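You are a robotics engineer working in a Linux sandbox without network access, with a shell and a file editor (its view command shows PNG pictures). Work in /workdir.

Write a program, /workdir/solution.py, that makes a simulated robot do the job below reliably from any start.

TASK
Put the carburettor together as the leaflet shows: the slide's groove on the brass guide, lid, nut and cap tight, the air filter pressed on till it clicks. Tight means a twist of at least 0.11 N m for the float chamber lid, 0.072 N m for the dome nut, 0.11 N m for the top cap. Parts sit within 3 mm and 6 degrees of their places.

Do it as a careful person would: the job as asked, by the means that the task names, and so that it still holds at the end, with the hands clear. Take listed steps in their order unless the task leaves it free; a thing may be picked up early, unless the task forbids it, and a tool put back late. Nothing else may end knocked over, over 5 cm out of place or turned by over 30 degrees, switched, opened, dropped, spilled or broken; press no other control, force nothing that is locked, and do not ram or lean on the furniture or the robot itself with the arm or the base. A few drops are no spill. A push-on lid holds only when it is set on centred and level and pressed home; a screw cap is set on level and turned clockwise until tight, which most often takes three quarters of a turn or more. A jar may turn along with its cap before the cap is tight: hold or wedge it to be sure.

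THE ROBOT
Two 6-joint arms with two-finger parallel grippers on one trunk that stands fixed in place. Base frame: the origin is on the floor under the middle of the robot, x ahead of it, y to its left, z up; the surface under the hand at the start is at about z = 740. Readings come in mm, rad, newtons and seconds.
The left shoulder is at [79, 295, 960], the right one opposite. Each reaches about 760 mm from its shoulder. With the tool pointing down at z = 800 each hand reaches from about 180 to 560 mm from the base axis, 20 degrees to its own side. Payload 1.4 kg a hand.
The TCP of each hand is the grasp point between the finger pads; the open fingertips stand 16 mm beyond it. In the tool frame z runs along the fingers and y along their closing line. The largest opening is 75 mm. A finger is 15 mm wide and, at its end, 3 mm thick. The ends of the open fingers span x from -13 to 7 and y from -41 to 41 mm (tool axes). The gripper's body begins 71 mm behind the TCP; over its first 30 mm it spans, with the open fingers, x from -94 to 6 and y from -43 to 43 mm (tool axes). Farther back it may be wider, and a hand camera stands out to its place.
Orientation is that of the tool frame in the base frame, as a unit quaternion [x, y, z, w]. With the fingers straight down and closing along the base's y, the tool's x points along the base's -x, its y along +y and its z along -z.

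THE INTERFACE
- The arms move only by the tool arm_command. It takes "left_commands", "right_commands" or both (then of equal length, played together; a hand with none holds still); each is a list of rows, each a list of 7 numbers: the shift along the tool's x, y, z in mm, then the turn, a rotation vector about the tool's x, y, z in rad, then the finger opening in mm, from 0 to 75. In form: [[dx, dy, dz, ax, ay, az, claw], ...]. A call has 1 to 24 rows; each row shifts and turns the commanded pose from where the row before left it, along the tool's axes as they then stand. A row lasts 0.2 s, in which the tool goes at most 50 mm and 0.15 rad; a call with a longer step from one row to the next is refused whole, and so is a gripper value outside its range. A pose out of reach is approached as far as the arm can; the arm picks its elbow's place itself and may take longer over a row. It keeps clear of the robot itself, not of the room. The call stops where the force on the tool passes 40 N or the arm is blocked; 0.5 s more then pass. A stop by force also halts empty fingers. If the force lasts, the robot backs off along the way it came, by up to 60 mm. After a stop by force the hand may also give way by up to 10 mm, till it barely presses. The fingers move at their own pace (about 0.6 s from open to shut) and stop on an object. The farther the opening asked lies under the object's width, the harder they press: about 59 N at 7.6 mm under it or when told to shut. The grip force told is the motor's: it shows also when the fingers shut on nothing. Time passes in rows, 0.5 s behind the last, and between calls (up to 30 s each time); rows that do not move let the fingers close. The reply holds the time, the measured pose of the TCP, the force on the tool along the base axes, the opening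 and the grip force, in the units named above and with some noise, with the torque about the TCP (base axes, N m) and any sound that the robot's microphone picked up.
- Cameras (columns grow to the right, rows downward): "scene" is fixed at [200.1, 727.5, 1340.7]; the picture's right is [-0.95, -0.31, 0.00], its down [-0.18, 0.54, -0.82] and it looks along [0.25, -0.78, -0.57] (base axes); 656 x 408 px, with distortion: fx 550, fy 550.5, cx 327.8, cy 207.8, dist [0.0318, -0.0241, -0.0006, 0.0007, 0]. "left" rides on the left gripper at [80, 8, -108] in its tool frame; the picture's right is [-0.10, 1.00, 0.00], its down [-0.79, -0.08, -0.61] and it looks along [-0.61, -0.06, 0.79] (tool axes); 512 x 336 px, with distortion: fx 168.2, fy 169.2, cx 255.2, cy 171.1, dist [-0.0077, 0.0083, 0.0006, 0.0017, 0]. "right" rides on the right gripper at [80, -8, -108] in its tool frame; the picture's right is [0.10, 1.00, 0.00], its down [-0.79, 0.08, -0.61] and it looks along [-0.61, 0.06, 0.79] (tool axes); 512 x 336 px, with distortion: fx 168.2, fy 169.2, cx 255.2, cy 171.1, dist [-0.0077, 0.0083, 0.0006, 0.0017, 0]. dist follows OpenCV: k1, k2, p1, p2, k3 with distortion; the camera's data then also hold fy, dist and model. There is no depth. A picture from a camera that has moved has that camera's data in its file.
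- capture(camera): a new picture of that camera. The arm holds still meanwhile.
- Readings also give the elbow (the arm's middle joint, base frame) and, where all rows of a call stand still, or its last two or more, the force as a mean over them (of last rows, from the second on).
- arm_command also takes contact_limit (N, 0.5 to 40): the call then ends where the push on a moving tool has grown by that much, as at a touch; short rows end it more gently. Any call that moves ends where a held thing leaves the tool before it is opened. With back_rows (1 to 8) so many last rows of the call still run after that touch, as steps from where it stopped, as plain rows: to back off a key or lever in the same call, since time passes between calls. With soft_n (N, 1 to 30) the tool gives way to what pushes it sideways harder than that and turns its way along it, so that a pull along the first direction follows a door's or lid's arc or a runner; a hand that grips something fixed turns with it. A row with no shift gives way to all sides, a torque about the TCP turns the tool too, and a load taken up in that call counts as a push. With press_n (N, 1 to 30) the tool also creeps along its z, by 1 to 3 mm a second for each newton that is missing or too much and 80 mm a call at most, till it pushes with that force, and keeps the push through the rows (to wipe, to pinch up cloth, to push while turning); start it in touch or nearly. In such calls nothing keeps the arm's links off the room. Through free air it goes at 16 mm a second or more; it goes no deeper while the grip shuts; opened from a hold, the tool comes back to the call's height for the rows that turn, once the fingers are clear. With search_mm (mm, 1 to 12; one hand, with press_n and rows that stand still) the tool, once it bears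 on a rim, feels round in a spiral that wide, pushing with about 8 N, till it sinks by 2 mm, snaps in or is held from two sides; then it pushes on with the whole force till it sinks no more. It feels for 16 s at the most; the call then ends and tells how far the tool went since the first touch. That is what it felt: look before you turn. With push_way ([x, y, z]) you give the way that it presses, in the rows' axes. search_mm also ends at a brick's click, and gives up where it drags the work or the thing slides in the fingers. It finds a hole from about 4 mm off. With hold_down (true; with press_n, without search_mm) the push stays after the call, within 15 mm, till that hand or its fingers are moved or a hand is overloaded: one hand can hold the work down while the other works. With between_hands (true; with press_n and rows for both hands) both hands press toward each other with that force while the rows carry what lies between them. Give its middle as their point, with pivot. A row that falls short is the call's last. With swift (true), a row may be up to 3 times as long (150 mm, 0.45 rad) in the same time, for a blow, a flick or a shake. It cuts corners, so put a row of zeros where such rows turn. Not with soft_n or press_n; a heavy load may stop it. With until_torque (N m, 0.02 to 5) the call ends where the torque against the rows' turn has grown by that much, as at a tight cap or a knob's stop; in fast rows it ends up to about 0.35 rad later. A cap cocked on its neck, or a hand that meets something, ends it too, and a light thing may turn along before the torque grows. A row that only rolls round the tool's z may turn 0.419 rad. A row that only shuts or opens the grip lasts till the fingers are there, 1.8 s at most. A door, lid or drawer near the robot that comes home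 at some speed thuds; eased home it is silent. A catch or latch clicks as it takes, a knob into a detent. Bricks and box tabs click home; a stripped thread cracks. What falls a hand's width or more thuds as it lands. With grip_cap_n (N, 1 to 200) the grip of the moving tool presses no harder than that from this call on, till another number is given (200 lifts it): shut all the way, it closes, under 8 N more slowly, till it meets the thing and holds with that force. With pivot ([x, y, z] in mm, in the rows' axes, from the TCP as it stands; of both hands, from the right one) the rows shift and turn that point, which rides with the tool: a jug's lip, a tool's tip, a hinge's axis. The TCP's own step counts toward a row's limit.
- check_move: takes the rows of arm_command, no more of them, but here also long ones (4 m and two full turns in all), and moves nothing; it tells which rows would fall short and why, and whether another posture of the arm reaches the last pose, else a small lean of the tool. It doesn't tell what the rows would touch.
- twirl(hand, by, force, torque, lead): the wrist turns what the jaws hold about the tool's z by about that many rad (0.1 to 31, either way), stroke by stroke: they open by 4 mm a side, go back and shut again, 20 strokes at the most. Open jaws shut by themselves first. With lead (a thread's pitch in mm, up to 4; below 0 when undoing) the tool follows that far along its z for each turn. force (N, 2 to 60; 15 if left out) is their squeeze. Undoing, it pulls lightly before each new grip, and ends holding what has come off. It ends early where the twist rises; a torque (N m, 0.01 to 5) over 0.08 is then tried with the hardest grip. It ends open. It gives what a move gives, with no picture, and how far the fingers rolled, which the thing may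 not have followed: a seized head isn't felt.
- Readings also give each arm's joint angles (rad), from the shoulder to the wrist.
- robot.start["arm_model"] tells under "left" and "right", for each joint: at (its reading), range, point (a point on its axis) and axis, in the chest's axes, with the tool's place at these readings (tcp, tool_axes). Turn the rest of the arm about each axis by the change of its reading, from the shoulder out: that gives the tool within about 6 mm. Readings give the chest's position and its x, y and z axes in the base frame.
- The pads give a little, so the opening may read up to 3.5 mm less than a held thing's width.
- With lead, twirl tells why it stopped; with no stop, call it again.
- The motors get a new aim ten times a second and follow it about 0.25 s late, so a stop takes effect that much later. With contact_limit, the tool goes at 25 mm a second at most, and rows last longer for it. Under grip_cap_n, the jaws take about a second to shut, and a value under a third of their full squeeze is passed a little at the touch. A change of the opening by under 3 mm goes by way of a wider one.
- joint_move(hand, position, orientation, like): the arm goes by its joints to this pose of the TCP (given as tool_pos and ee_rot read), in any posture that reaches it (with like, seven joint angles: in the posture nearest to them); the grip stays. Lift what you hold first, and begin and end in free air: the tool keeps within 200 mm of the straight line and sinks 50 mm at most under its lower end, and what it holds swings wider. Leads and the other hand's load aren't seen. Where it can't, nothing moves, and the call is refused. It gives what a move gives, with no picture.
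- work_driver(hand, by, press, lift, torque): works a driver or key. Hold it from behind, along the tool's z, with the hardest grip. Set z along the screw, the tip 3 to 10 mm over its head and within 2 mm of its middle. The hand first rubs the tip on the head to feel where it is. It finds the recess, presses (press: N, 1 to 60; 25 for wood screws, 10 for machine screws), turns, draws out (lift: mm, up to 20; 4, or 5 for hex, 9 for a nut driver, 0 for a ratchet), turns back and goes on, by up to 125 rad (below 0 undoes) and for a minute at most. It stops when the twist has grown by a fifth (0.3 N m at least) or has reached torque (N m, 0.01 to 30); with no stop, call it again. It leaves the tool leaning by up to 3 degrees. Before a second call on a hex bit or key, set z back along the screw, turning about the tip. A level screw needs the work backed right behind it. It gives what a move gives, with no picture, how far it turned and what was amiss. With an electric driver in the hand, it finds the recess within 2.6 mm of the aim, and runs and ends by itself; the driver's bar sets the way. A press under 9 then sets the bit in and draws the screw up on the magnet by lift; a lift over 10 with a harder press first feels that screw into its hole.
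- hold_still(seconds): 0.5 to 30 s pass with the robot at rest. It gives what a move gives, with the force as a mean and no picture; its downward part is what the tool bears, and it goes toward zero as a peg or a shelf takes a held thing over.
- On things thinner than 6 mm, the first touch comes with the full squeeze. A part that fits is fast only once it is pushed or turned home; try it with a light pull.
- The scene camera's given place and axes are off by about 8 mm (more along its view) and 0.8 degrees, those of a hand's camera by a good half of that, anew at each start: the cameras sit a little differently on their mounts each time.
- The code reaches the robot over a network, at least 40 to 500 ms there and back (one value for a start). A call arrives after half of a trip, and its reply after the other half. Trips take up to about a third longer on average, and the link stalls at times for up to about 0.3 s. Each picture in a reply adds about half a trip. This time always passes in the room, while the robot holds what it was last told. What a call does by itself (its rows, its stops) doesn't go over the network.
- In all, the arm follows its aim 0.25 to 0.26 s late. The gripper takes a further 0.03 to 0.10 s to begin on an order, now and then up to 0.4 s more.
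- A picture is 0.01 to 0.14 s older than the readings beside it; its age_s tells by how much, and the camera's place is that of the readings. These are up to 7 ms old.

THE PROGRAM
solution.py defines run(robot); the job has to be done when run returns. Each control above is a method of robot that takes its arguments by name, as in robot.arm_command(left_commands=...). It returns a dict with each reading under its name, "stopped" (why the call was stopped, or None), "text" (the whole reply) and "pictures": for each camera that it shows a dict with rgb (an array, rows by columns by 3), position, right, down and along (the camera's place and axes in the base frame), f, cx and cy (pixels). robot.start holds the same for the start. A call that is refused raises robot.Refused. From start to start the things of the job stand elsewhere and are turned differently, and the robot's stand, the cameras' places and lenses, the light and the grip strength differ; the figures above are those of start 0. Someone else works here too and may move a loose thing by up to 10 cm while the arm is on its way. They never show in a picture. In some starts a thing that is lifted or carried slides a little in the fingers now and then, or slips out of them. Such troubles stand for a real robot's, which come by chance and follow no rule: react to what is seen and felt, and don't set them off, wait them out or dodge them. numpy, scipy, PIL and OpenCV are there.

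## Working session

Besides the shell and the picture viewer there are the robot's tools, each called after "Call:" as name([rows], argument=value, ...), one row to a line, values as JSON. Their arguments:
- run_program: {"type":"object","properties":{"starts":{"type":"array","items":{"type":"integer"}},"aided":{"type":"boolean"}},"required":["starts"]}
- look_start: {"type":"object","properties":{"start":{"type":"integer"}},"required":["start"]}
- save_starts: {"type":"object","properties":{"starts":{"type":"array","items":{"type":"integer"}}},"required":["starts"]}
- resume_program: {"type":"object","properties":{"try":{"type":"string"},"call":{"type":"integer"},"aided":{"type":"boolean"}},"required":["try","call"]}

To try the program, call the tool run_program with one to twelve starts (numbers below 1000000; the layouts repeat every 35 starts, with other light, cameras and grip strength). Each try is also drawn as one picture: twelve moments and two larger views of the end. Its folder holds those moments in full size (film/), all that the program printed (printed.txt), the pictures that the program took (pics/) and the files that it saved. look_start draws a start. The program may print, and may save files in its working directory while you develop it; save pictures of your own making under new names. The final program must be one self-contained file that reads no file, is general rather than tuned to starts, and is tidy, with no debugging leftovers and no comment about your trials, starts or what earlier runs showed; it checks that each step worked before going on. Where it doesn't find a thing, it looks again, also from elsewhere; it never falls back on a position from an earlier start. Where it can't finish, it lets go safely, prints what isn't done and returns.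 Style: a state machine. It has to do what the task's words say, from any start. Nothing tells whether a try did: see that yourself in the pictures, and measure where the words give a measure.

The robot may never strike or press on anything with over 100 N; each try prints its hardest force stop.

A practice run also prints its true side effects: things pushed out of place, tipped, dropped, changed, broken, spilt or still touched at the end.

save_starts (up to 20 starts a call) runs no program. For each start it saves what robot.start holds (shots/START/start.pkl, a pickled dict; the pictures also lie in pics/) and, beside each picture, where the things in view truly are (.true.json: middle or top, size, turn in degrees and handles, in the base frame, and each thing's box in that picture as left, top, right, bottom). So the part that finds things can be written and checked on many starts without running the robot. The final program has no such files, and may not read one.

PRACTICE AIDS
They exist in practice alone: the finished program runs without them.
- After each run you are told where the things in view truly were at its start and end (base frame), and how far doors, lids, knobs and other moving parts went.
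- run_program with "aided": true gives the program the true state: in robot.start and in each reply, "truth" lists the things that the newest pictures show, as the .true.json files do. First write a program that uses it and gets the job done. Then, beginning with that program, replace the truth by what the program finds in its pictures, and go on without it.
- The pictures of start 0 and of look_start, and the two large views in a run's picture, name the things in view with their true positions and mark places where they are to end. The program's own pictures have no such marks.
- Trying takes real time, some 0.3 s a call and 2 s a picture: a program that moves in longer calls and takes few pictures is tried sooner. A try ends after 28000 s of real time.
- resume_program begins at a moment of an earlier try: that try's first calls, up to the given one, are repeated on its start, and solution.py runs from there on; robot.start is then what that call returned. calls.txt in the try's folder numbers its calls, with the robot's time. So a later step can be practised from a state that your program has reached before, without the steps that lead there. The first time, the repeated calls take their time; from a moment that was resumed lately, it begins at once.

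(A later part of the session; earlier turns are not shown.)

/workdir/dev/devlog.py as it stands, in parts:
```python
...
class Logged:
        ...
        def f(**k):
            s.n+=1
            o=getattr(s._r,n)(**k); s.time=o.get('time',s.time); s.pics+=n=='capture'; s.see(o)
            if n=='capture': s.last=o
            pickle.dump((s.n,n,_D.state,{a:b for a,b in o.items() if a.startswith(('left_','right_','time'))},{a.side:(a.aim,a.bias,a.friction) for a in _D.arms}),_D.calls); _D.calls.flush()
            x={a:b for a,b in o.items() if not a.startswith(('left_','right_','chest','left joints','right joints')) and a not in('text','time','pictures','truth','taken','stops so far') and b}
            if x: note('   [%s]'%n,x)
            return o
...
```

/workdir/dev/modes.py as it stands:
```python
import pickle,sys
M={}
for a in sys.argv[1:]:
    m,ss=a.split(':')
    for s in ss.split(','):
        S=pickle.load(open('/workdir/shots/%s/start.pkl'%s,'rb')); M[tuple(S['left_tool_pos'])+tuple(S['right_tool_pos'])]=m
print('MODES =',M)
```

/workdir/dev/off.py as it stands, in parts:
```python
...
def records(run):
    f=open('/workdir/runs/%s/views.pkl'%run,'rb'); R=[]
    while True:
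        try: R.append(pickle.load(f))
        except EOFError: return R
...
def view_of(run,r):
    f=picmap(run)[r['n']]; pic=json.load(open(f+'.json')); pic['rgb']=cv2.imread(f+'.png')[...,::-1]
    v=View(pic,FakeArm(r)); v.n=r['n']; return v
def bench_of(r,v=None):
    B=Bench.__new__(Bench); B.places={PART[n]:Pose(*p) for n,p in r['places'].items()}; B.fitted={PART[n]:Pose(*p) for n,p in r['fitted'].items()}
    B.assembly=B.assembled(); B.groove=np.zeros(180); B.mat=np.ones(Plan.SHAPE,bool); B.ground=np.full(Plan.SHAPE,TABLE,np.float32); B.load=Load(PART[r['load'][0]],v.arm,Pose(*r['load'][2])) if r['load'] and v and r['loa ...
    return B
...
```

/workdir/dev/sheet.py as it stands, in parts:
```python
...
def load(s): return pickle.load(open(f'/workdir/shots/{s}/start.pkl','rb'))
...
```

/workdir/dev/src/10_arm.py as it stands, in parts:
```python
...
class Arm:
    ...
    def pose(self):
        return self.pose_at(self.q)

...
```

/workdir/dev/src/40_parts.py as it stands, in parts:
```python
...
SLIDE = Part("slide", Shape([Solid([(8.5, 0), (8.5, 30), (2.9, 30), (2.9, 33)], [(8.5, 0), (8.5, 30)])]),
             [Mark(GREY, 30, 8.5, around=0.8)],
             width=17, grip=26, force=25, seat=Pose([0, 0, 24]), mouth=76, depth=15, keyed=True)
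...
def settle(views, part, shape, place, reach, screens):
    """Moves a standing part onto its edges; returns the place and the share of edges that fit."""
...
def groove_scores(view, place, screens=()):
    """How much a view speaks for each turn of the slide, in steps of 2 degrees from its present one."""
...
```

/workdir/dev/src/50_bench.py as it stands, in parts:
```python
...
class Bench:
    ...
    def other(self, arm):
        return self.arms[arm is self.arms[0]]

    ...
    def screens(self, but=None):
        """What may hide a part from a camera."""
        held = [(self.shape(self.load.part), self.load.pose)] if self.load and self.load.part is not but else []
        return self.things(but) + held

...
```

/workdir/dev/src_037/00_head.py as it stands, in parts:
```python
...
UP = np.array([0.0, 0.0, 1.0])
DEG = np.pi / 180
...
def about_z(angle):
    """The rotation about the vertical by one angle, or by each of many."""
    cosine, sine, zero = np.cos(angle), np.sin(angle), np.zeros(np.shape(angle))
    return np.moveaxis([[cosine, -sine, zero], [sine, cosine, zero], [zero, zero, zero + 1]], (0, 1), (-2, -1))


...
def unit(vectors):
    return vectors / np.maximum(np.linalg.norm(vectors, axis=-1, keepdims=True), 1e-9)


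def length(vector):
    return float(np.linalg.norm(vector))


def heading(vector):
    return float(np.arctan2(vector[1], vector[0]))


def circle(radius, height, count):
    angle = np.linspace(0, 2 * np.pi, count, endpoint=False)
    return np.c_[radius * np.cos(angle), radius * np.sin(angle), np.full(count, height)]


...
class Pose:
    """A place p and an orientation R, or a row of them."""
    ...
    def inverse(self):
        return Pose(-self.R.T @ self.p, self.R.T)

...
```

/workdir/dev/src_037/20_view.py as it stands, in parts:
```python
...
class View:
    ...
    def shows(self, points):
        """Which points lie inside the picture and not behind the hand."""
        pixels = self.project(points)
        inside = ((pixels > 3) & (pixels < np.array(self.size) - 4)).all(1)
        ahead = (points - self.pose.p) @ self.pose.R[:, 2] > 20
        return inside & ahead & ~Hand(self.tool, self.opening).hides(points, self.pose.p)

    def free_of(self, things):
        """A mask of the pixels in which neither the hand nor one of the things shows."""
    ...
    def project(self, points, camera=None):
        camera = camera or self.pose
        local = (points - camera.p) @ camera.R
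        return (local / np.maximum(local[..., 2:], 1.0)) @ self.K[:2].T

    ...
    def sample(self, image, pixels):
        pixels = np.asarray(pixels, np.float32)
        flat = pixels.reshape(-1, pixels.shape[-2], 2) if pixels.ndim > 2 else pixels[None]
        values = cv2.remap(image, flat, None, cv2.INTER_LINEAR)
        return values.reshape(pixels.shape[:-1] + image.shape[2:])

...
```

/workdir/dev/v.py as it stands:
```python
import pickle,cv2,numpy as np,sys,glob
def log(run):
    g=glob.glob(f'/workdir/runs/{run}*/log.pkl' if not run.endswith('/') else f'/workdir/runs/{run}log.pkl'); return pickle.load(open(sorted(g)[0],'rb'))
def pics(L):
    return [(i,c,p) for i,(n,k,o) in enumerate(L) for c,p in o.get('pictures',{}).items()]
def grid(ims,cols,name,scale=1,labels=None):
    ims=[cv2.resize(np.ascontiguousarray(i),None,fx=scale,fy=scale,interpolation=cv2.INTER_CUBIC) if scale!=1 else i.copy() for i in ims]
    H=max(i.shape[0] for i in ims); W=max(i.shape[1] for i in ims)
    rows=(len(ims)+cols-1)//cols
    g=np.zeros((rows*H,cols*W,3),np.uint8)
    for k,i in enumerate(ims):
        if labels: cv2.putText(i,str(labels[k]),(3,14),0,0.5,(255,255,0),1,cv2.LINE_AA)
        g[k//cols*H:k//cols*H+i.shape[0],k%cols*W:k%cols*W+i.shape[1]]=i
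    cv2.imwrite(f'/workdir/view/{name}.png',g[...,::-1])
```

View /workdir/view/a.png

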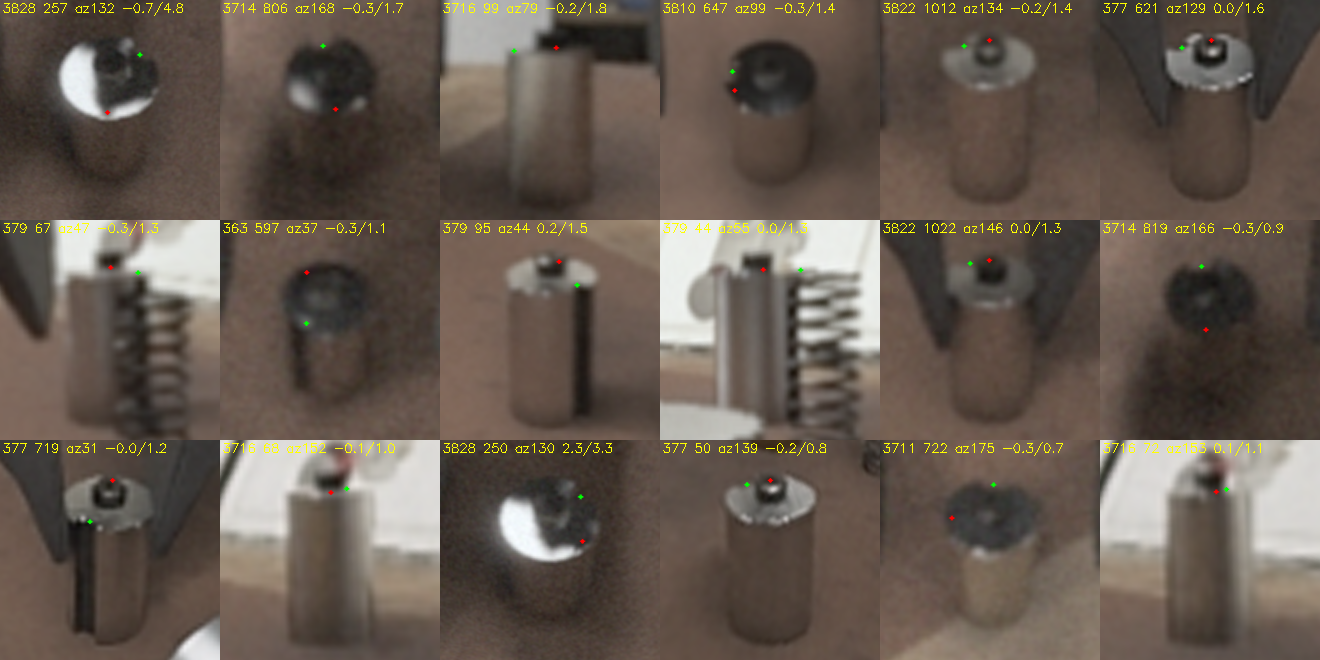

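```bash
cd /workdir/dev; cat > t44.py <<'E'
# cache of groove features
from off import *
F=[]
for d in sorted(glob.glob('/workdir/runs/03[678]_start*')):
    run=os.path.basename(d); R=sorted(records(run),key=lambda r:r['n']); first=[r for r in R if 'slide' in r['places']]
    if not first: continue
    for r in R:
        t=r['truth'].get('slide'); rr=r if 'slide' in r['places'] else first[0] if r['n']<first[0]['n'] else None
        if rr and t and t['tilt']<2:
            P=Pose(*rr['places']['slide']); cam=Pose(*r['pose'])
            if length(cam.p-P.p)>(260 if r['state']!='SURVEY' else 400) or length(P.p[:2]-t['centre'][:2])>22: continue
            v=view_of(run,r); B=bench_of(rr,v if rr is r else None); sc=B.screens(SLIDE)
            if not v.shows((P.p+30*UP)[None])[0]: continue
            if r['state']!='SURVEY':
                P,sh=settle([v],SLIDE,SLIDE.shape,P,3,sc)
                if sh<0.33: continue
            P=Pose(P.p,about_z(t['yaw']*DEG)); free=v.free_of(sc); rings={}
            for key in [(rad,h) for rad in (7.0,7.8,8.5) for h in (4,8,12,16,20,24,27)]+[(6.5,30),(7.2,30),(7.8,30)]:
                px=v.project(P(circle(*key,180))); rings[key]=np.stack([v.sample(im,px) for im in (v.light,v.red,v.yellow,free)],1)
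            F.append(dict(run=run,n=r['n'],state=r['state'],eye=P.inverse()(v.pose.p),rings=rings,old=groove_scores(v,P,sc)))
pickle.dump(F,open('groovef.pkl','wb')); print(len(F))
E
python t44.py; cat > t45.py <<'E'
from off import *
F=pickle.load(open('groovef.pkl','rb')); C=circle(1,0,180)
def smooth(s,k=3): return sum(np.roll(s,i) for i in range(-k,k+1))/(2*k+1)
def side(f,rad,thr,wid,f0,mode):
    facing=C@unit(f['eye']*[1,1,0]); w=np.clip(2.5*(facing-f0),0,1); out=0; hs=(8,12,16,20,24)
    for h in hs:
        a=f['rings'][rad,h]; ok=(a[:,3]>0.9); m=ok&(facing>0.3)
        if m.sum()<20: continue
        L=a[:,0]
        if mode==0: bar=np.percentile(L[m],60)-L
        else: bar=np.minimum(np.roll(L,mode),np.roll(L,-mode))-L
        out=out+np.tanh((bar-thr)/wid)*ok*w/len(hs)
    return out+np.zeros(180)
def top(f,rad=7.2,mask=True):
    a=f['rings'][rad,30]; ok=a[:,3]>0.9
    if mask:
        e=f['eye']-[0,0,30]; p=rad*C+np.outer(np.ones(180),e)*(3/e[2]); d=rad*C
        t=np.clip(-(d[:,:2]@e[:2])/(e[:2]@e[:2]),0,3/e[2]); ok=ok&(np.linalg.norm(d[:,:2]+t[:,None]*e[:2],axis=1)>4.8)
    b,c=np.roll(a,14,0),np.roll(a,-14,0)
    notch=np.minimum(b-a,c-a)[:,0]+3*np.minimum(a-b,a-c)[:,1]
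    return np.maximum(np.tanh(notch/0.4)*(ok&np.roll(ok,14)&np.roll(ok,-14)),-0.2)
def judge(name,fn):
    S=np.array([smooth(fn(f)) for f in F]); az=np.array([abs(heading(f['eye']))/DEG for f in F]); near=np.array([f['state']!='SURVEY' for f in F])
    good=np.c_[S[:,:4],S[:,-3:]].max(1); other=S[:,15:-15].max(1); out=name
    for lo,hi in ((0,25),(25,50),(50,90),(90,181)):
        m=(az>=lo)&(az<hi)&near; out+=' | %.2f/%.2f %3.0f%%'%(good[m].mean(),other[m].mean(),100*(good[m]>other[m]).mean())
    out+=' o99 %.2f'%np.percentile(other[near],99); cs=[]
    for run in sorted({f['run'] for f in F}):
        idx=sorted([i for i,f in enumerate(F) if f['run']==run and f['state']=='SURVEY' and f['n']<40],key=lambda i:length(F[i]['eye']))[:8]
        if idx: s=sum(S[i]*min((200/length(F[i]['eye']))**2,1.3) for i in idx); cs.append(max(s[:4].max(),s[-3:].max())-s[15:-15].max())
    print(out,'survey',np.sort(cs)[:4],'med %.1f'%np.median(cs))
if __name__=='__main__':
    judge('old      ',lambda f:f['old']/(200/length(f['eye']))**2)
    judge('top raw  ',lambda f:top(f,mask=False)); judge('top mask ',top); judge('top 6.5  ',lambda f:top(f,6.5)); judge('top 7.8  ',lambda f:top(f,7.8))
    for rad in (7.0,7.8,8.5):
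        for mode in (0,14): judge('side %.1f %2d'%(rad,mode),lambda f:side(f,rad,0.2,0.25,0.35,mode))
E
python t45.py
```

```text
1096
old       | 2.17/0.30  97% | 1.08/0.35  71% | 0.80/0.32  84% | 0.55/0.30  65% o99 1.00 survey [-0.15 -0.08  0.2   0.3 ] med 2.1
top raw   | 0.81/0.30  83% | 0.42/0.34  54% | 0.80/0.32  85% | 0.55/0.28  65% o99 0.99 survey [-0.34 -0.29 -0.15  0.2 ] med 1.3
top mask  | 0.81/0.09  95% | 0.42/0.14  59% | 0.80/0.20  86% | 0.45/0.21  56% o99 0.96 survey [-0.29 -0.2  -0.2  -0.15] med 1.4
top 6.5   | 0.40/0.10  77% | 0.27/0.15  51% | 0.60/0.17  80% | 0.23/0.16  44% o99 0.95 survey [-0.41 -0.4  -0.29 -0.23] med 0.8
top 7.8   | 0.91/0.15  97% | 0.52/0.15  66% | 0.82/0.27  85% | 0.54/0.27  61% o99 0.98 survey [-0.18 -0.13 -0.03  0.22] med 1.4
side 7.0  0 | 0.96/0.23  99% | 0.56/0.11  76% | 0.02/0.07  17% | 0.00/0.15   0% o99 0.79 survey [-0.06 -0.06 -0.05 -0.04] med 0.0
side 7.0 14 | 0.86/0.00  99% | -0.12/0.01  33% | -0.04/0.00   2% | 0.00/0.00   0% o99 0.07 survey [-1.   -0.47 -0.08 -0.08] med 0.0
side 7.8  0 | 0.96/0.13  98% | 0.64/0.07  80% | 0.08/0.10  27% | 0.00/0.17   0% o99 0.86 survey [-0.18 -0.17 -0.09 -0.09] med 0.1
side 7.8 14 | 0.90/0.00  98% | 0.37/0.00  69% | -0.02/0.00   2% | 0.00/0.01   0% o99 0.10 survey [-0.41 -0.06 -0.05 -0.02] med 0.0
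side 8.5  0 | 0.94/0.14  98% | 0.67/0.08  84% | 0.12/0.16  26% | 0.00/0.21   0% o99 0.89 survey [-0.28 -0.18 -0.15 -0.13] med 0.2
side 8.5 14 | 0.86/0.00  97% | 0.57/0.00  81% | 0.04/0.00  25% | 0.00/0.01   0% o99 0.18 survey [-0.01  0.    0.    0.  ] med 0.1
```

```bash
cd /workdir; wc -l dev/src/*.py dev/devlog.py dev/devtest.py; cat mk.sh; ls runs | tail -5
```

```text
   121 dev/src/00_head.py
   444 dev/src/10_arm.py
   258 dev/src/20_view.py
   215 dev/src/30_shape.py
   231 dev/src/40_parts.py
   375 dev/src/50_bench.py
   302 dev/src/60_plan.py
   631 dev/src/70_job.py
    67 dev/devlog.py
    51 dev/devtest.py
  2695 total
#!/bin/bash
# mk.sh [checkpoint] [mode:starts ...]: development build
cd /workdir; cat dev/src/*.py dev/devlog.py dev/devtest.py > solution.py; echo "RESUME = '$1'" >> solution.py; shift; python dev/modes.py "$@" >> solution.py; python -m py_compile solution.py && rm -rf __pycache__
038_start29
038_start30
038_start32
038_start34
038_start8
```

```bash
cd /workdir/dev; cat src/70_job.py
```

```text
# ---------------------------------------------------------------- the job

# The left hand's poses for looking over the bench (x, y, z, yaw and lean in degrees); the right one mirrors them.
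SURVEY = np.array([(300, 80, 880, -10, 0), (400, 120, 870, -55, 10), (480, 110, 880, 10, 25),
                   (380, 60, 870, 45, -5), (520, 20, 880, -25, 35), (340, 20, 850, -85, 15)], float)

# The misses that may remain, along and about the base axes (mm and degrees).
FOR_GRIPPING, FOR_STANDING = (1, 1, 1.5, 1.5, 1.5, 4), (4, 4, 2, 1.5, 1.5, 4)
FOR_INSERTING, FOR_PUSHING = (0.45, 0.45, 2, 1.2, 1.2, 2.5), (0.8, 0.8, 0.6, 1.5, 1.5, 1.5)

SHOULDER = 1                        # the joint that alone takes a part into its mouth
MOUTH_OFFSETS = np.vstack([np.zeros((2, 3)), circle(1, 0, 3), np.zeros((2, 3))])    # the aim at each entry
ASIDE = 2.7                         # a part that is farther off its axis has missed its mouth
BODY_WEIGHT = 2.3                   # N
RUN_PRESS, LOOSE_PRESS = 12, 30     # N down on a screwed part, so that the mat holds the body
TIGHT_PRESS = 240                   # N for each N m: the mat then holds the body against more than that twist
TIGHT_GRIP = 55                     # N
LAST_STROKE, OVERRUN = 60 * DEG, 30 * DEG           # the last stroke starts and ends so far from the seat
ALONG = 8 * DEG                     # the body must follow the last stroke so far
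SPOUT_LEAD = 1 * DEG                # by which the nut's last stroke takes the union along
PUSHES = (4, 7, 10, 12.5)           # N on the filter
MOST_TRIES, MOST_TROUBLES = 24, 12


class State(Enum):
    SURVEY = auto()         # look over the bench and find the parts
    CHOOSE = auto()         # decide what comes next
    FETCH = auto()          # pick a part up
    SET_DOWN = auto()       # stand it on the mat
    CARRY = auto()          # bring it over the body
    AIM = auto()            # line it up with its mouth
    INSERT = auto()         # lower it into its place
    REACH = auto()          # put a hand round a part that is not tight yet
    REGRIP = auto()         # go back for another stroke
    SCREW = auto()          # turn by one stroke
    STRAIGHTEN = auto()     # set the union's spout right
    LOOSEN = auto()         # turn back a part that is cocked or has locked the union askew
    BRACE = auto()          # bring the filter near and hold the body
    PUSH_ON = auto()        # press the filter home
    RELEASE = auto()        # let go of filter and body
    CHECK = auto()          # see that the part sits right
    RECOVER = auto()        # get the hands clear after trouble
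    FINISH = auto()         # leave the bench
    END = auto()


@dataclass
class Thread:
    """How far the screwing of one part has got."""
    turned: float = 0.0         # rad down its thread
    snug: bool = False          # whether it has begun to take the body along
    undo_to: float = None       # how far it has to be turned back
    nudges: int = 0             # how often the union under it has been turned
    spout_right: bool = False


class Job:
    """The state machine: each state is the method of its name and returns the next state."""

    def __init__(self, robot):
        self.bench = Bench(robot)
        self.done = []              # the parts that sit right
        self.surveys = self.tries = self.troubles = 0
        self.doubts = 0             # troubles since the last look over the bench or the last part
        self.errand = None
        self.arm = self.bench.arms[0]       # the arm at work
        self.origin = None          # where the load was picked up
        self.entries = 0            # how often it has been aimed at its mouth
        self.stroke = None
        self.thread = Thread()
        self.undone = 0             # how often the part has been turned back
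        self.flaws = []             # what could not be set right
        self.searched = False       # whether the bench has been looked over since the part was put on

    def run(self, state=State.SURVEY):
        while state is not State.END:
            entered(self, state) #dev
            try:
                self.count(state)
                state = getattr(self, state.name.lower())()
            except Exception as trouble:
                if not isinstance(trouble, Trouble): traceback.print_exc(file=_D.out) #dev
                print(f"{state.name}: {trouble}")
                note('TROUBLE', state.name, trouble) #dev
                self.troubles, self.doubts = self.troubles + 1, self.doubts + 1
                if state is State.FINISH:
                    break
                state = State.RECOVER if self.troubles < MOST_TROUBLES + 3 else State.FINISH
        left = self.flaws + [f"the {part.name} is not fitted" for part in STEPS if part not in self.done]
        print("Not done: " + "; ".join(left) if left else "The carburettor is put together.")

    def count(self, state):
        """Keeps the machine from going round in circles."""
        self.tries += state in (State.CHOOSE, State.SET_DOWN, State.CARRY, State.BRACE)
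        if self.tries > MOST_TRIES:
            self.tries = 0
            raise Trouble(f"the {self.step.name} makes no headway")

    @property
    def step(self):
        return STEPS[len(self.done)]

    @property
    def body(self):
        return self.bench.places[BODY]

    # -- finding and choosing

    def survey(self):
        bench, first = self.bench, self.bench.mat is None
        blanket = Relief(np.maximum(bench.ground, TABLE + bench.assembly.height), [])
        poses = SURVEY + np.sin(self.surveys * np.array([2.4, 1.3, 0, 4.1, 0])) * [30, 40, 0, 25, 0]
        self.surveys, self.doubts = self.surveys + 1, 0
        views = []
        for arm in bench.arms:
            bench.park(bench.other(arm), blanket)
            bench.rise(arm, relief=blanket)
            side = np.sign(arm.base[1])
            for x, y, z, yaw, lean in poses:
                pose = Pose([x, side * y, z + bench.assembly.height - BODY.shape.height],
                            tool_axes(side * yaw * DEG, lean * DEG))
                if np.isfinite(arm.effort(pose)):
                    bench.travel(arm, pose, 75, blanket)
                    views.append(bench.capture(arm) if first else bench.look(arm))
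            if first:
                arm.seen_mount = fit_mount([view for view in views if view.arm is arm], arm.seen_mount)
        bench.park(bench.arms[-1], blanket)
        if first:
            views = calibrate(views, bench.arms, bench.map)
            adjust_bundle(views, bench.arms, bench.map)
            bench.mat, bench.ground = map_ground(views)
            for view in views: keep(bench, view) #dev
        bench.search_all(views, self.step)
        self.searched = True
        note('  ', len(views), 'views', [(part.name, versus(part, place)) for part, place in bench.places.items()]) #dev
        return State.CHOOSE

    def choose(self):
        bench = self.bench
        if self.done == STEPS or self.troubles >= MOST_TROUBLES or self.undone > 3:
            return State.FINISH
        part = self.step.twin if self.step.twin in bench.places else self.step
        missing = [thing for thing in (BODY, part) if thing not in bench.places and thing not in bench.fitted]
        if self.doubts > (0 if missing else 1):
            return State.SURVEY
        if missing:
            raise Trouble(f"the {missing[0].name} is not found")
        if self.spout_due and not self.undoing:
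            return State.STRAIGHTEN
        if part in bench.fitted and not part.thread:
            return State.CHECK
        planner = Planner(bench, part)
        if part in bench.fitted and planner.workable():
            self.stroke = planner.stroke()
            return State.REACH
        self.errand = planner.next_errand()
        note('   errand', self.errand.part.name, self.errand.grasp.arm.side, 'lean %.0f' % (180 - self.errand.grasp.pose.tilt / DEG), self.errand.spot and (self.errand.spot.p[:2], round(self.errand.spot.yaw / DEG))) #dev
        return State.FETCH

    def swing_to(self, arm, pose, claw=None):
        """Swings an arm to a pose, with the other one out of its way."""
        self.arm = arm
        self.bench.park(self.bench.other(arm))
        self.bench.travel(arm, pose, claw)

    def go_to(self, arm, pose, claw=None):
        self.swing_to(arm, pose, claw)
        return self.bench.look(arm)

    def views_of(self, part):
        """Pictures of a part on the body, one after the other, each from another side."""
        bench, seat = self.bench, self.body(part.seat.p)
        if length((self.arm.pose.p - seat)[:2]) > 120:
            over = [*seat[:2], TABLE + bench.assembly.height + 35]
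            stations = [(arm, Pose(over, tool_axes(heading(seat - arm.base)))) for arm in bench.arms]
            self.swing_to(*min(stations, key=lambda station: station[0].effort(station[1])))
        bench.rise(self.arm)
        start = self.arm.pose
        for swing in (0, 40, -40, 80, -80):
            pose = start.turned_about(seat, UP * swing * DEG).raised(25)
            if swing == 0 or np.isfinite(self.arm.effort(pose)):
                view = self.go_to(self.arm, pose) if swing else bench.look(self.arm)
                bench.sight(view, BODY)
                yield view

    # -- picking up and setting down

    def take_hold(self, arm, pose, part, force, width=None):
        arm.trim(pose, FOR_GRIPPING, PAD, tries=4)
        miss = arm.miss(pose, PAD) #dev
        arm.relax()
        arm.grip(0, grip_cap_n=force)
        note('   grip miss', miss, 'opening', arm.opening) #dev
        if not arm.holds(width or part.width):
            raise Trouble(f"the fingers shut to {arm.opening:.0f} mm on the {part.name}")

    def has_slid(self, view):
        """Whether the load has slid in the fingers, so that it has to be picked up anew."""
        slid = self.bench.sight_load(view)
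        if slid:
            print(f"the {self.bench.load.part.name} has slid in the fingers")
        return slid

    def fetch(self):
        bench, part, station = self.bench, self.errand.part, self.errand.grasp
        arm, width = station.arm, bench.handle(part)[0]
        grasp = bench.places[part].inverse() @ station.pose
        view = self.go_to(arm, station.pose.raised(station.hover), min(width + SPARE, 75))
        if bench.sight(view, part) or bench.watch(view, part):
            return State.CHOOSE
        arm.glide((bench.places[part] @ grasp).raised(4))
        if bench.sight(bench.look(arm), part):
            bench.rise(arm)
            return State.CHOOSE
        self.take_hold(arm, bench.places[part] @ grasp, part, part.force, width)
        tool, self.origin = bench.look(arm).tool, bench.places.pop(part)
        bench.load = Load(part, arm, hold_of(part, tool, self.origin))
        arm.burden = BODY_WEIGHT * (part is BODY)
        arm.glide(arm.pose.raised(12), 4)
        bench.rise(arm, 25)
        if part.righted and not self.errand.spot:
            bench.load = Load(part.twin, arm, bench.load.hold @ part.righted, unsure=True)
        if bench.load.unsure or self.has_slid(bench.look(arm)) or self.errand.spot:
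            return State.SET_DOWN
        return State.BRACE if part is FILTER else State.CARRY

    def set_down(self):
        bench, load = self.bench, self.bench.load
        arm, planner = load.arm, Planner(bench, load.part)
        wishes = [(self.errand.spot or self.origin, False)] + [(spot, True) for spot in [self.origin, *planner.free_spots()]]
        station = next(filter(None, (planner.delivery(load, *wish) for wish in wishes)), None)
        if not station:
            raise Trouble(f"there is no spot for the {load.part.name}")
        spot, view = station.pose(load.hold.p), self.go_to(arm, station.pose.raised(station.hover))
        if bench.watch(view, None):
            return State.SET_DOWN
        if not load.unsure:
            bench.sight_load(view)
        goal, doubt = station.pose.shifted(spot - station.pose(load.hold.p)), 7 * load.unsure
        arm.glide(goal.raised(6 + doubt))
        arm.trim(goal.raised(5 + doubt), FOR_STANDING, load.hold.p, tries=3)
        arm.lower(load.pose.p[2] - TABLE + 2 + doubt / 2)
        note('   stood', load.pose.p) #dev
        bench.places[load.part] = standing(*load.pose.p[:2], load.pose.yaw)
        bench.groove *= not (load.unsure and load.part is SLIDE)
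        self.let_go(min(bench.handle(load.part)[0] + SPARE, 75))
        bench.rise(arm, 25)
        bench.sight(bench.look(arm), load.part)
        return State.CHOOSE

    def let_go(self, opening):
        arm, self.bench.load = self.bench.load.arm, None
        arm.burden = 0.0
        arm.relax()
        arm.grip(opening)

    # -- fitting from above

    def carry(self):
        bench, load = self.bench, self.bench.load
        station = Planner(bench, load.part).delivery(load)
        if not station:
            return State.SET_DOWN
        view = self.go_to(load.arm, station.pose.raised(station.hover))
        if self.has_slid(view):
            return State.SET_DOWN
        self.entries = 0
        return State.CARRY if bench.sight(view, BODY) else State.AIM

    def at_mouth(self):
        """The pose of the tool that puts the load's foot into its mouth."""
        load = self.bench.load
        facing = np.eye(3) if load.part.keyed else about_z(load.pose.yaw - self.body.yaw)
        offset = MOUTH_OFFSETS[self.entries - 1]
        return self.body @ Pose(load.part.at_height(load.part.mouth).p + offset, facing) @ load.hold.inverse()

    def over_mouth(self):
        """The pose from which the shoulder alone takes the load into its mouth."""
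        q = self.arm.solve(self.at_mouth())
        q[SHOULDER] += 7 / self.arm.jacobian(q)[1][2, SHOULDER]
        return self.arm.pose_at(q)

    @property
    def depth(self):
        """How far the load's foot is past its mouth."""
        return TABLE + self.bench.load.part.mouth - self.bench.load.pose.p[2]

    @property
    def aside(self):
        """How far the load's foot is off the axis of its seat."""
        return length((self.bench.load.pose.p - self.body(self.bench.load.part.seat.p))[:2])

    def aim(self):
        bench, arm, foot = self.bench, self.arm, self.bench.load.hold.p
        if self.entries == len(MOUTH_OFFSETS):
            raise Trouble(f"the {self.step.name} does not go in")
        self.entries += 1
        arm.glide(self.over_mouth().raised(1.5))
        for look in range(6):
            view = bench.look(arm)
            slid = look == 0 and self.has_slid(view)
            if bench.sight(view, BODY) or slid:
                bench.rise(arm)
                return State.SET_DOWN if slid else State.CARRY
            note('   aim', self.body.inverse()(bench.load.pose.p) - self.step.at_height(self.step.mouth).p) #dev
            if arm.trim(self.over_mouth(), np.multiply(FOR_INSERTING, 1 + 0.3 * look), foot, SHOULDER, tries=0):
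                return State.INSERT
< truncated lines 310-323 >
....feel_for_guide()
            bench.look(arm)
        note('   inserted', self.body.inverse()(bench.load.pose.p) - part.at_height(part.mouth).p, versus(part, bench.load.pose)) #dev
        if self.depth < part.depth - 3 or part.thread and self.aside > ASIDE:
            arm.glide(arm.pose.raised(max(self.depth + 6, 3)), 3, free=False)
            return State.AIM
        self.searched = False
        if part.thread:
            self.stroke, self.thread = Planner(bench, part).stroke(arm), Thread()
            bench.put_on(part, part.at_height(part.mouth - part.depth))
            bench.load = None
            return State.SCREW
        self.let_go(part.width + STROKE_SPARE)
        bench.put_on(part, part.seat)
        return State.CHECK

    def feel_for_guide(self):
        """Twists the slide to and fro in the bore till its groove takes the guide."""
        arm = self.bench.load.arm
        for twist in (10, -20, 30, -40):
            arm.relax()
            arm.follow(arm.arc(self.bench.load.pose.p, twist * DEG), free=False)
            arm.lower(SLIDE.depth - self.depth)
            note('   twist', twist, 'depth %.1f' % self.depth) #dev
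            if self.depth > SLIDE.depth - 3:
                return
        self.bench.groove[:] = 0
        raise Trouble("the slide's groove does not take the guide")

    # -- screwing

    @property
    def nearly_tight(self):
        return self.thread.snug or self.thread.turned > self.step.thread - LAST_STROKE - 15 * DEG

    @property
    def undoing(self):
        return self.thread.undo_to is not None

    @property
    def spout_due(self):
        """Whether the union must be set straight now, before the nut locks it."""
        return self.step is NUT and NUT in self.bench.fitted and self.nearly_tight and not self.thread.spout_right

    def stroke_start(self):
        ahead = Pose(R=about_z(-self.stroke.span * self.undoing))
        return self.body @ self.bench.fitted[self.step] @ ahead @ self.stroke.grasp

    def reach(self):
        arm, part = self.stroke.arm, self.step
        view = self.go_to(arm, self.stroke_start().raised(self.stroke.hover), part.width + STROKE_SPARE)
        if self.bench.sight(view, BODY):
            return State.CHOOSE
        arm.glide(self.stroke_start().raised(4))
        self.bench.sight(self.bench.look(arm), BODY)
        return State.REGRIP

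    def regrip(self):
        arm, part, start = self.stroke.arm, self.step, self.stroke_start()
        if np.isinf(arm.effort(start)):
            self.bench.rise(arm)
            return State.CHOOSE
        usual = -1 if self.undoing else 1
        back = wrap(start.yaw - arm.pose.yaw - usual) + usual
        if abs(back) > ALONG:
            shares = np.linspace(1, 0, int(abs(back) / 0.11) + 2)[1:]
            swing = turned_by(start, -back * shares, self.body(part.seat.p)).raised(3 * np.sin(np.pi * shares) ** 0.5)
            arm.follow([arm.solve(pose) for pose in swing[arm.room(arm.postures(swing)) > 0.01]])
        self.take_hold(arm, start, part, TIGHT_GRIP if self.nearly_tight else part.force)
        return State.LOOSEN if self.undoing else State.SCREW

    def twist(self, angle, press):
        """Turns the gripped part while pressing on it and lets go; returns how far the body has followed."""
        bench, arm, part = self.bench, self.stroke.arm, self.step
        centre, before, force = self.body(part.seat.p), arm.pose.yaw, -UP * press
        inward = np.clip(CHAMBER / 2 - part.seat.p[0], -15, 15) * (press > RUN_PRESS)
        bearing = self.body(part.seat.p + [inward, 0, 0])
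        path = [arm.q] * 3 + arm.arc(centre, angle)
        arm.push(path, [force / 3, force * 2 / 3] + [force] * (len(path) - 2), bearing)
        angle = wrap(arm.pose.yaw - before)
        lag = (arm.aim - arm.q - arm.strain(arm.q, force, bearing)) * 1000; op = arm.opening; zz = arm.pose.p[2] - 756; tz = arm.reading('ft_torque')[2] #dev
        arm.relax()
        arm.grip(part.width + STROKE_SPARE)
        view = bench.look(arm)
        along = bench.sight_turned(view, centre, angle)
        self.thread.turned -= angle - along
        left = max(1 - self.thread.turned / part.thread, 0)
        bench.put_on(part, part.seat.raised(left * (part.mouth - part.depth - part.seat.p[2])))
        note('   stroke %.0f along %.0f turned %.0f proud %.1f share %.2f op %.1f tip %.1f lag %.0f' % (angle / DEG, along / DEG, self.thread.turned / DEG, *bench.sight_fitted(view, part, bench.fitted[part]), op, zz, lag[5]), tz, truly(part)) #dev
        return abs(along)

    def screw(self):
        part, thread, last = self.step, self.thread, self.nearly_tight
        left = part.thread - thread.turned
        angle = np.clip(left, 0, LAST_STROKE + 15 * DEG) + OVERRUN if last else left - LAST_STROKE
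        angle = min(max(angle, OVERRUN), self.stroke.span)
        thread.snug = self.twist(-angle, TIGHT_PRESS * part.twist if last else RUN_PRESS) > ALONG
        if thread.snug and last:
            return State.CHECK
        if thread.turned > part.thread + 4 * np.pi:
            thread.turned, thread.undo_to = part.thread, -LAST_STROKE
            raise Trouble(f"the {part.name} does not get tight")
        if thread.snug or self.spout_due or thread.turned < part.thread - left + angle / 2:
            self.bench.rise(self.stroke.arm)
            return State.CHOOSE
        return State.REGRIP

    def loosen(self):
        part, thread, before = self.step, self.thread, self.thread.turned
        self.twist(min(self.stroke.span, LAST_STROKE), LOOSE_PRESS)
        if thread.undo_to < thread.turned < before - ALONG:
            return State.REGRIP
        self.bench.rise(self.stroke.arm)
        self.thread, self.undone = Thread(thread.turned), self.undone + 1
        if thread.turned < 0:
            self.fit_anew(part.at_height(part.mouth - part.depth))
        return State.CHOOSE

    def spout_error(self):
        """By how much the union is turned off its seat, as most of the views have it."""
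        angles = []
        for view in self.views_of(UNION):
            angle = self.bench.sight_spout(view)
            note('   spout', angle and '%.1f' % (angle / DEG), truly(UNION), truly(BODY)) #dev
            angles += [] if angle is None else [angle]
            agreeing = max(([b for b in angles if abs(b - a) < 4 * DEG] for a in angles), key=len, default=[])
            if len(agreeing) == 3:
                break
        if not agreeing or 2 * len(agreeing) <= len(angles):
            raise Trouble("the union's spout is not clearly in sight")
        self.bench.put_on(UNION, UNION.seat @ Pose(R=about_z(np.mean(agreeing))))
        return np.mean(agreeing)

    def straighten(self):
        bench, thread = self.bench, self.thread
        station = Planner(bench, UNION).regrasp()
        if not station:
            self.errand = Planner(bench, BODY).body_errand(UNION)
            if not self.errand:
                raise Trouble("no hand reaches the union")
            return State.FETCH
        arm, known = station.arm, bench.fitted[UNION].yaw
        self.swing_to(arm, station.pose.raised(station.hover), UNION.width + STROKE_SPARE)
        grasp = (self.body @ bench.fitted[UNION]).inverse() @ station.pose
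        angle = self.spout_error() - SPOUT_LEAD
        thread.spout_right = abs(angle) < (3.5 if thread.snug else 1.6 + 0.4 * thread.nudges) * DEG or thread.nudges > 5
        if thread.spout_right or abs(wrap(angle - known)) > 25 * DEG:
            return State.CHOOSE
        thread.nudges += 1
        if thread.snug and thread.nudges > 1:
            self.thread = Thread(NUT.thread, undo_to=NUT.thread - 20 * DEG)
            return State.CHOOSE
        grasp = UNION.seat @ Pose(R=about_z(known)) @ grasp
        bench.travel(arm, self.body @ grasp.raised(station.hover))
        arm.glide(self.body @ grasp.raised(5))
        bench.sight(bench.look(arm), BODY)
        self.take_hold(arm, self.body @ grasp, UNION, UNION.force)
        angle = np.clip(angle, -40 * DEG, 40 * DEG)
        arm.follow(arm.arc(self.body(UNION.seat.p), -angle), free=False)
        bench.put_on(UNION, bench.fitted[UNION] @ Pose(R=about_z(-angle)))
        arm.relax()
        arm.grip(UNION.width + STROKE_SPARE)
        bench.rise(arm)
        return State.CHOOSE

    # -- the filter

    def push_pose(self, gap, height=0.0):
        return (self.body @ FILTER.seat @ self.bench.load.hold.inverse().raised(gap)).raised(height)

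    def brace(self):
        bench, pusher = self.bench, self.bench.load.arm
        holder, bench.link.clicked = bench.other(pusher), False
        view = self.go_to(pusher, self.push_pose(PUSH_GAP, 40))
        if self.has_slid(view):
            return State.SET_DOWN
        if bench.sight(view, BODY):
            return State.BRACE if np.isfinite(Planner(bench, FILTER).push_cost(pusher, self.body)) else State.SET_DOWN
        bench.travel(holder, self.body @ BRACE @ Pose([0, 0, -BRACE_RUN]), BRACE_OPENING)
        pusher.glide(self.push_pose(PUSH_GAP, 2))
        bench.look(pusher)
        for back in (20, 3):
            view = bench.look(holder)
            if bench.sight(view, BODY):
                raise Trouble("the body has been moved")
            if back == 20:
                bench.sight_facing(view)
            holder.glide(self.body @ BRACE @ Pose([0, 0, -back]))
        self.take_hold(holder, self.body @ BRACE, BODY, BODY.force)
        return State.PUSH_ON

    def push_on(self):
        bench, load = self.bench, self.bench.load
        pusher, holder = load.arm, bench.other(load.arm)
        for height in (0, 0, 2, -2):
            bench.sight(bench.look(pusher), BODY)
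            pusher.glide(self.push_pose(12, height), 4)
            for _ in range(3):
                bench.sight(bench.look(pusher), BODY)
                note('   aim', (self.body @ FILTER.seat).inverse()(load.pose.p), versus(FILTER, load.pose)) #dev
                if pusher.trim(self.push_pose(12, height), FOR_PUSHING, load.hold.p, tries=0):
                    break
                pusher.trim(self.push_pose(12, height), FOR_PUSHING, load.hold.p, tries=5)
            pusher.edge(self.push_pose(0, height), load.hold.p, [joint for joint in range(6) if joint != SHOULDER])
            note('   touch', (self.body @ FILTER.seat).inverse()(load.pose.p)) #dev
            self.press_home(pusher, holder)
            if bench.link.clicked:
                return State.RELEASE
            pusher.glide(self.push_pose(PUSH_GAP, height), 4, free=False)
        raise Trouble("the filter does not click")

    def release(self):
        bench, pusher = self.bench, self.bench.load.arm
        holder, self.searched = bench.other(pusher), False
        bench.put_on(FILTER, FILTER.seat)
        self.let_go(66)
        pusher.glide(pusher.pose @ Pose([0, 0, -50]))
        holder.grip(BRACE_OPENING)
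        holder.glide(holder.pose @ Pose([0, 0, -BRACE_RUN]))
        self.arm = pusher
        return State.CHECK

    def press_home(self, pusher, holder):
        """Presses filter and body together, harder and harder till they click."""
        link, inward, point = self.bench.link, self.body.R[:, 1], self.body(FILTER.seat.p)
        postures = {pusher: (pusher.q, inward), holder: (holder.q, -inward)}
        for most in PUSHES:
            if link.clicked:
                break
            forces = np.linspace(most - 3, most, 5)
            play_together({arm: [q + arm.lead(q, 0) + arm.strain(q, way * force, point) for force in forces]
                           for arm, (q, way) in postures.items()})
            note('   press', most, (self.body @ FILTER.seat).inverse()(self.bench.load.pose.p), pusher.reading('ft_force')) #dev
        play_together({arm: list(np.linspace(arm.aim, arm.q + arm.lead(arm.q, 0), 6)[1:]) for arm in postures})

    # -- checking, recovering and ending

    def fit_anew(self, pose):
        """Counts the part, which is at a pose on the body, among those that are still to be fetched."""
        self.bench.take_off(self.step)
        self.bench.places[self.step] = self.body @ pose

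    def check(self):
        bench, part = self.bench, self.step
        pose = part.at_height(part.mouth - part.depth) if part in HIDDEN else bench.fitted[part]
        for view in self.views_of(part):
            proud, share = bench.sight_fitted(view, part, pose)
            note('   CHECKED', part.name, 'proud %.1f share %.2f' % (proud, share), truly(part), truly(BODY)) #dev
            if share > SEEN or part in HIDDEN:
                break
        else:
            if not self.searched:
                return State.SURVEY
            print(f"the {part.name} is hard to see, but it is nowhere else on the bench")
        if part is FILTER and not bench.link.clicked:
            bench.take_off(FILTER)
            raise Trouble("the filter has come off again")
        askew = abs(self.spout_error()) if part is NUT else 0
        stuck = proud > max(4, pose.p[2] - part.seat.p[2] - 3) and share > CLEAR + 0.1 * (part in HIDDEN)
        if part.thread and self.thread.turned < part.thread - np.pi and proud > 2:
            self.thread.undo_to = -LAST_STROKE
        elif askew > 4.5 * DEG and self.undone < 2:
            self.thread = Thread(NUT.thread, undo_to=NUT.thread - 20 * DEG)
        elif part.depth and not part.thread and stuck:
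            self.fit_anew(Pose(part.seat.p + proud * UP, pose.R))
        else:
            self.flaws += [f"the union's spout is {askew / DEG:.0f} degrees off"] * int(askew > 6 * DEG)
            self.done.append(part)
            self.tries = self.doubts = self.undone = 0
        return State.CHOOSE

    def recover(self):
        bench, load = self.bench, self.bench.load
        if load and load.part is FILTER and bench.link.clicked:
            return State.RELEASE
        if load and not load.arm.holds(bench.handle(load.part)[0]):
            print(f"the {load.part.name} has slipped out")
            load.arm.burden, bench.load = 0.0, None
            load = None
        for arm in bench.arms:
            arm.unbend()
        if load:
            load.arm.glide(load.arm.pose.shifted(20 * load.pose.R[:, 2]), 4, free=False)
        for arm in bench.arms:
            if not load or arm is not load.arm:
                arm.relax()
                arm.grip(min(arm.opening + STROKE_SPARE, 75) if arm.claw == 0 else arm.claw)
            bench.rise(arm)
        if load:
            self.errand.spot, load.unsure = None, True
            return State.SET_DOWN
        return State.CHOOSE

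    def finish(self):
        bench = self.bench
        if bench.load:
            bench.load.arm.lower(bench.load.pose.p[2] - TABLE)
            self.let_go(75)
        for arm in bench.arms:
            if arm.claw == 0:
                arm.grip(min(arm.opening + STROKE_SPARE, 75))
            bench.rise(arm)
        for arm in bench.arms:
            bench.park(arm)
        return State.END


def run(robot):
    Job(robot).run()
```

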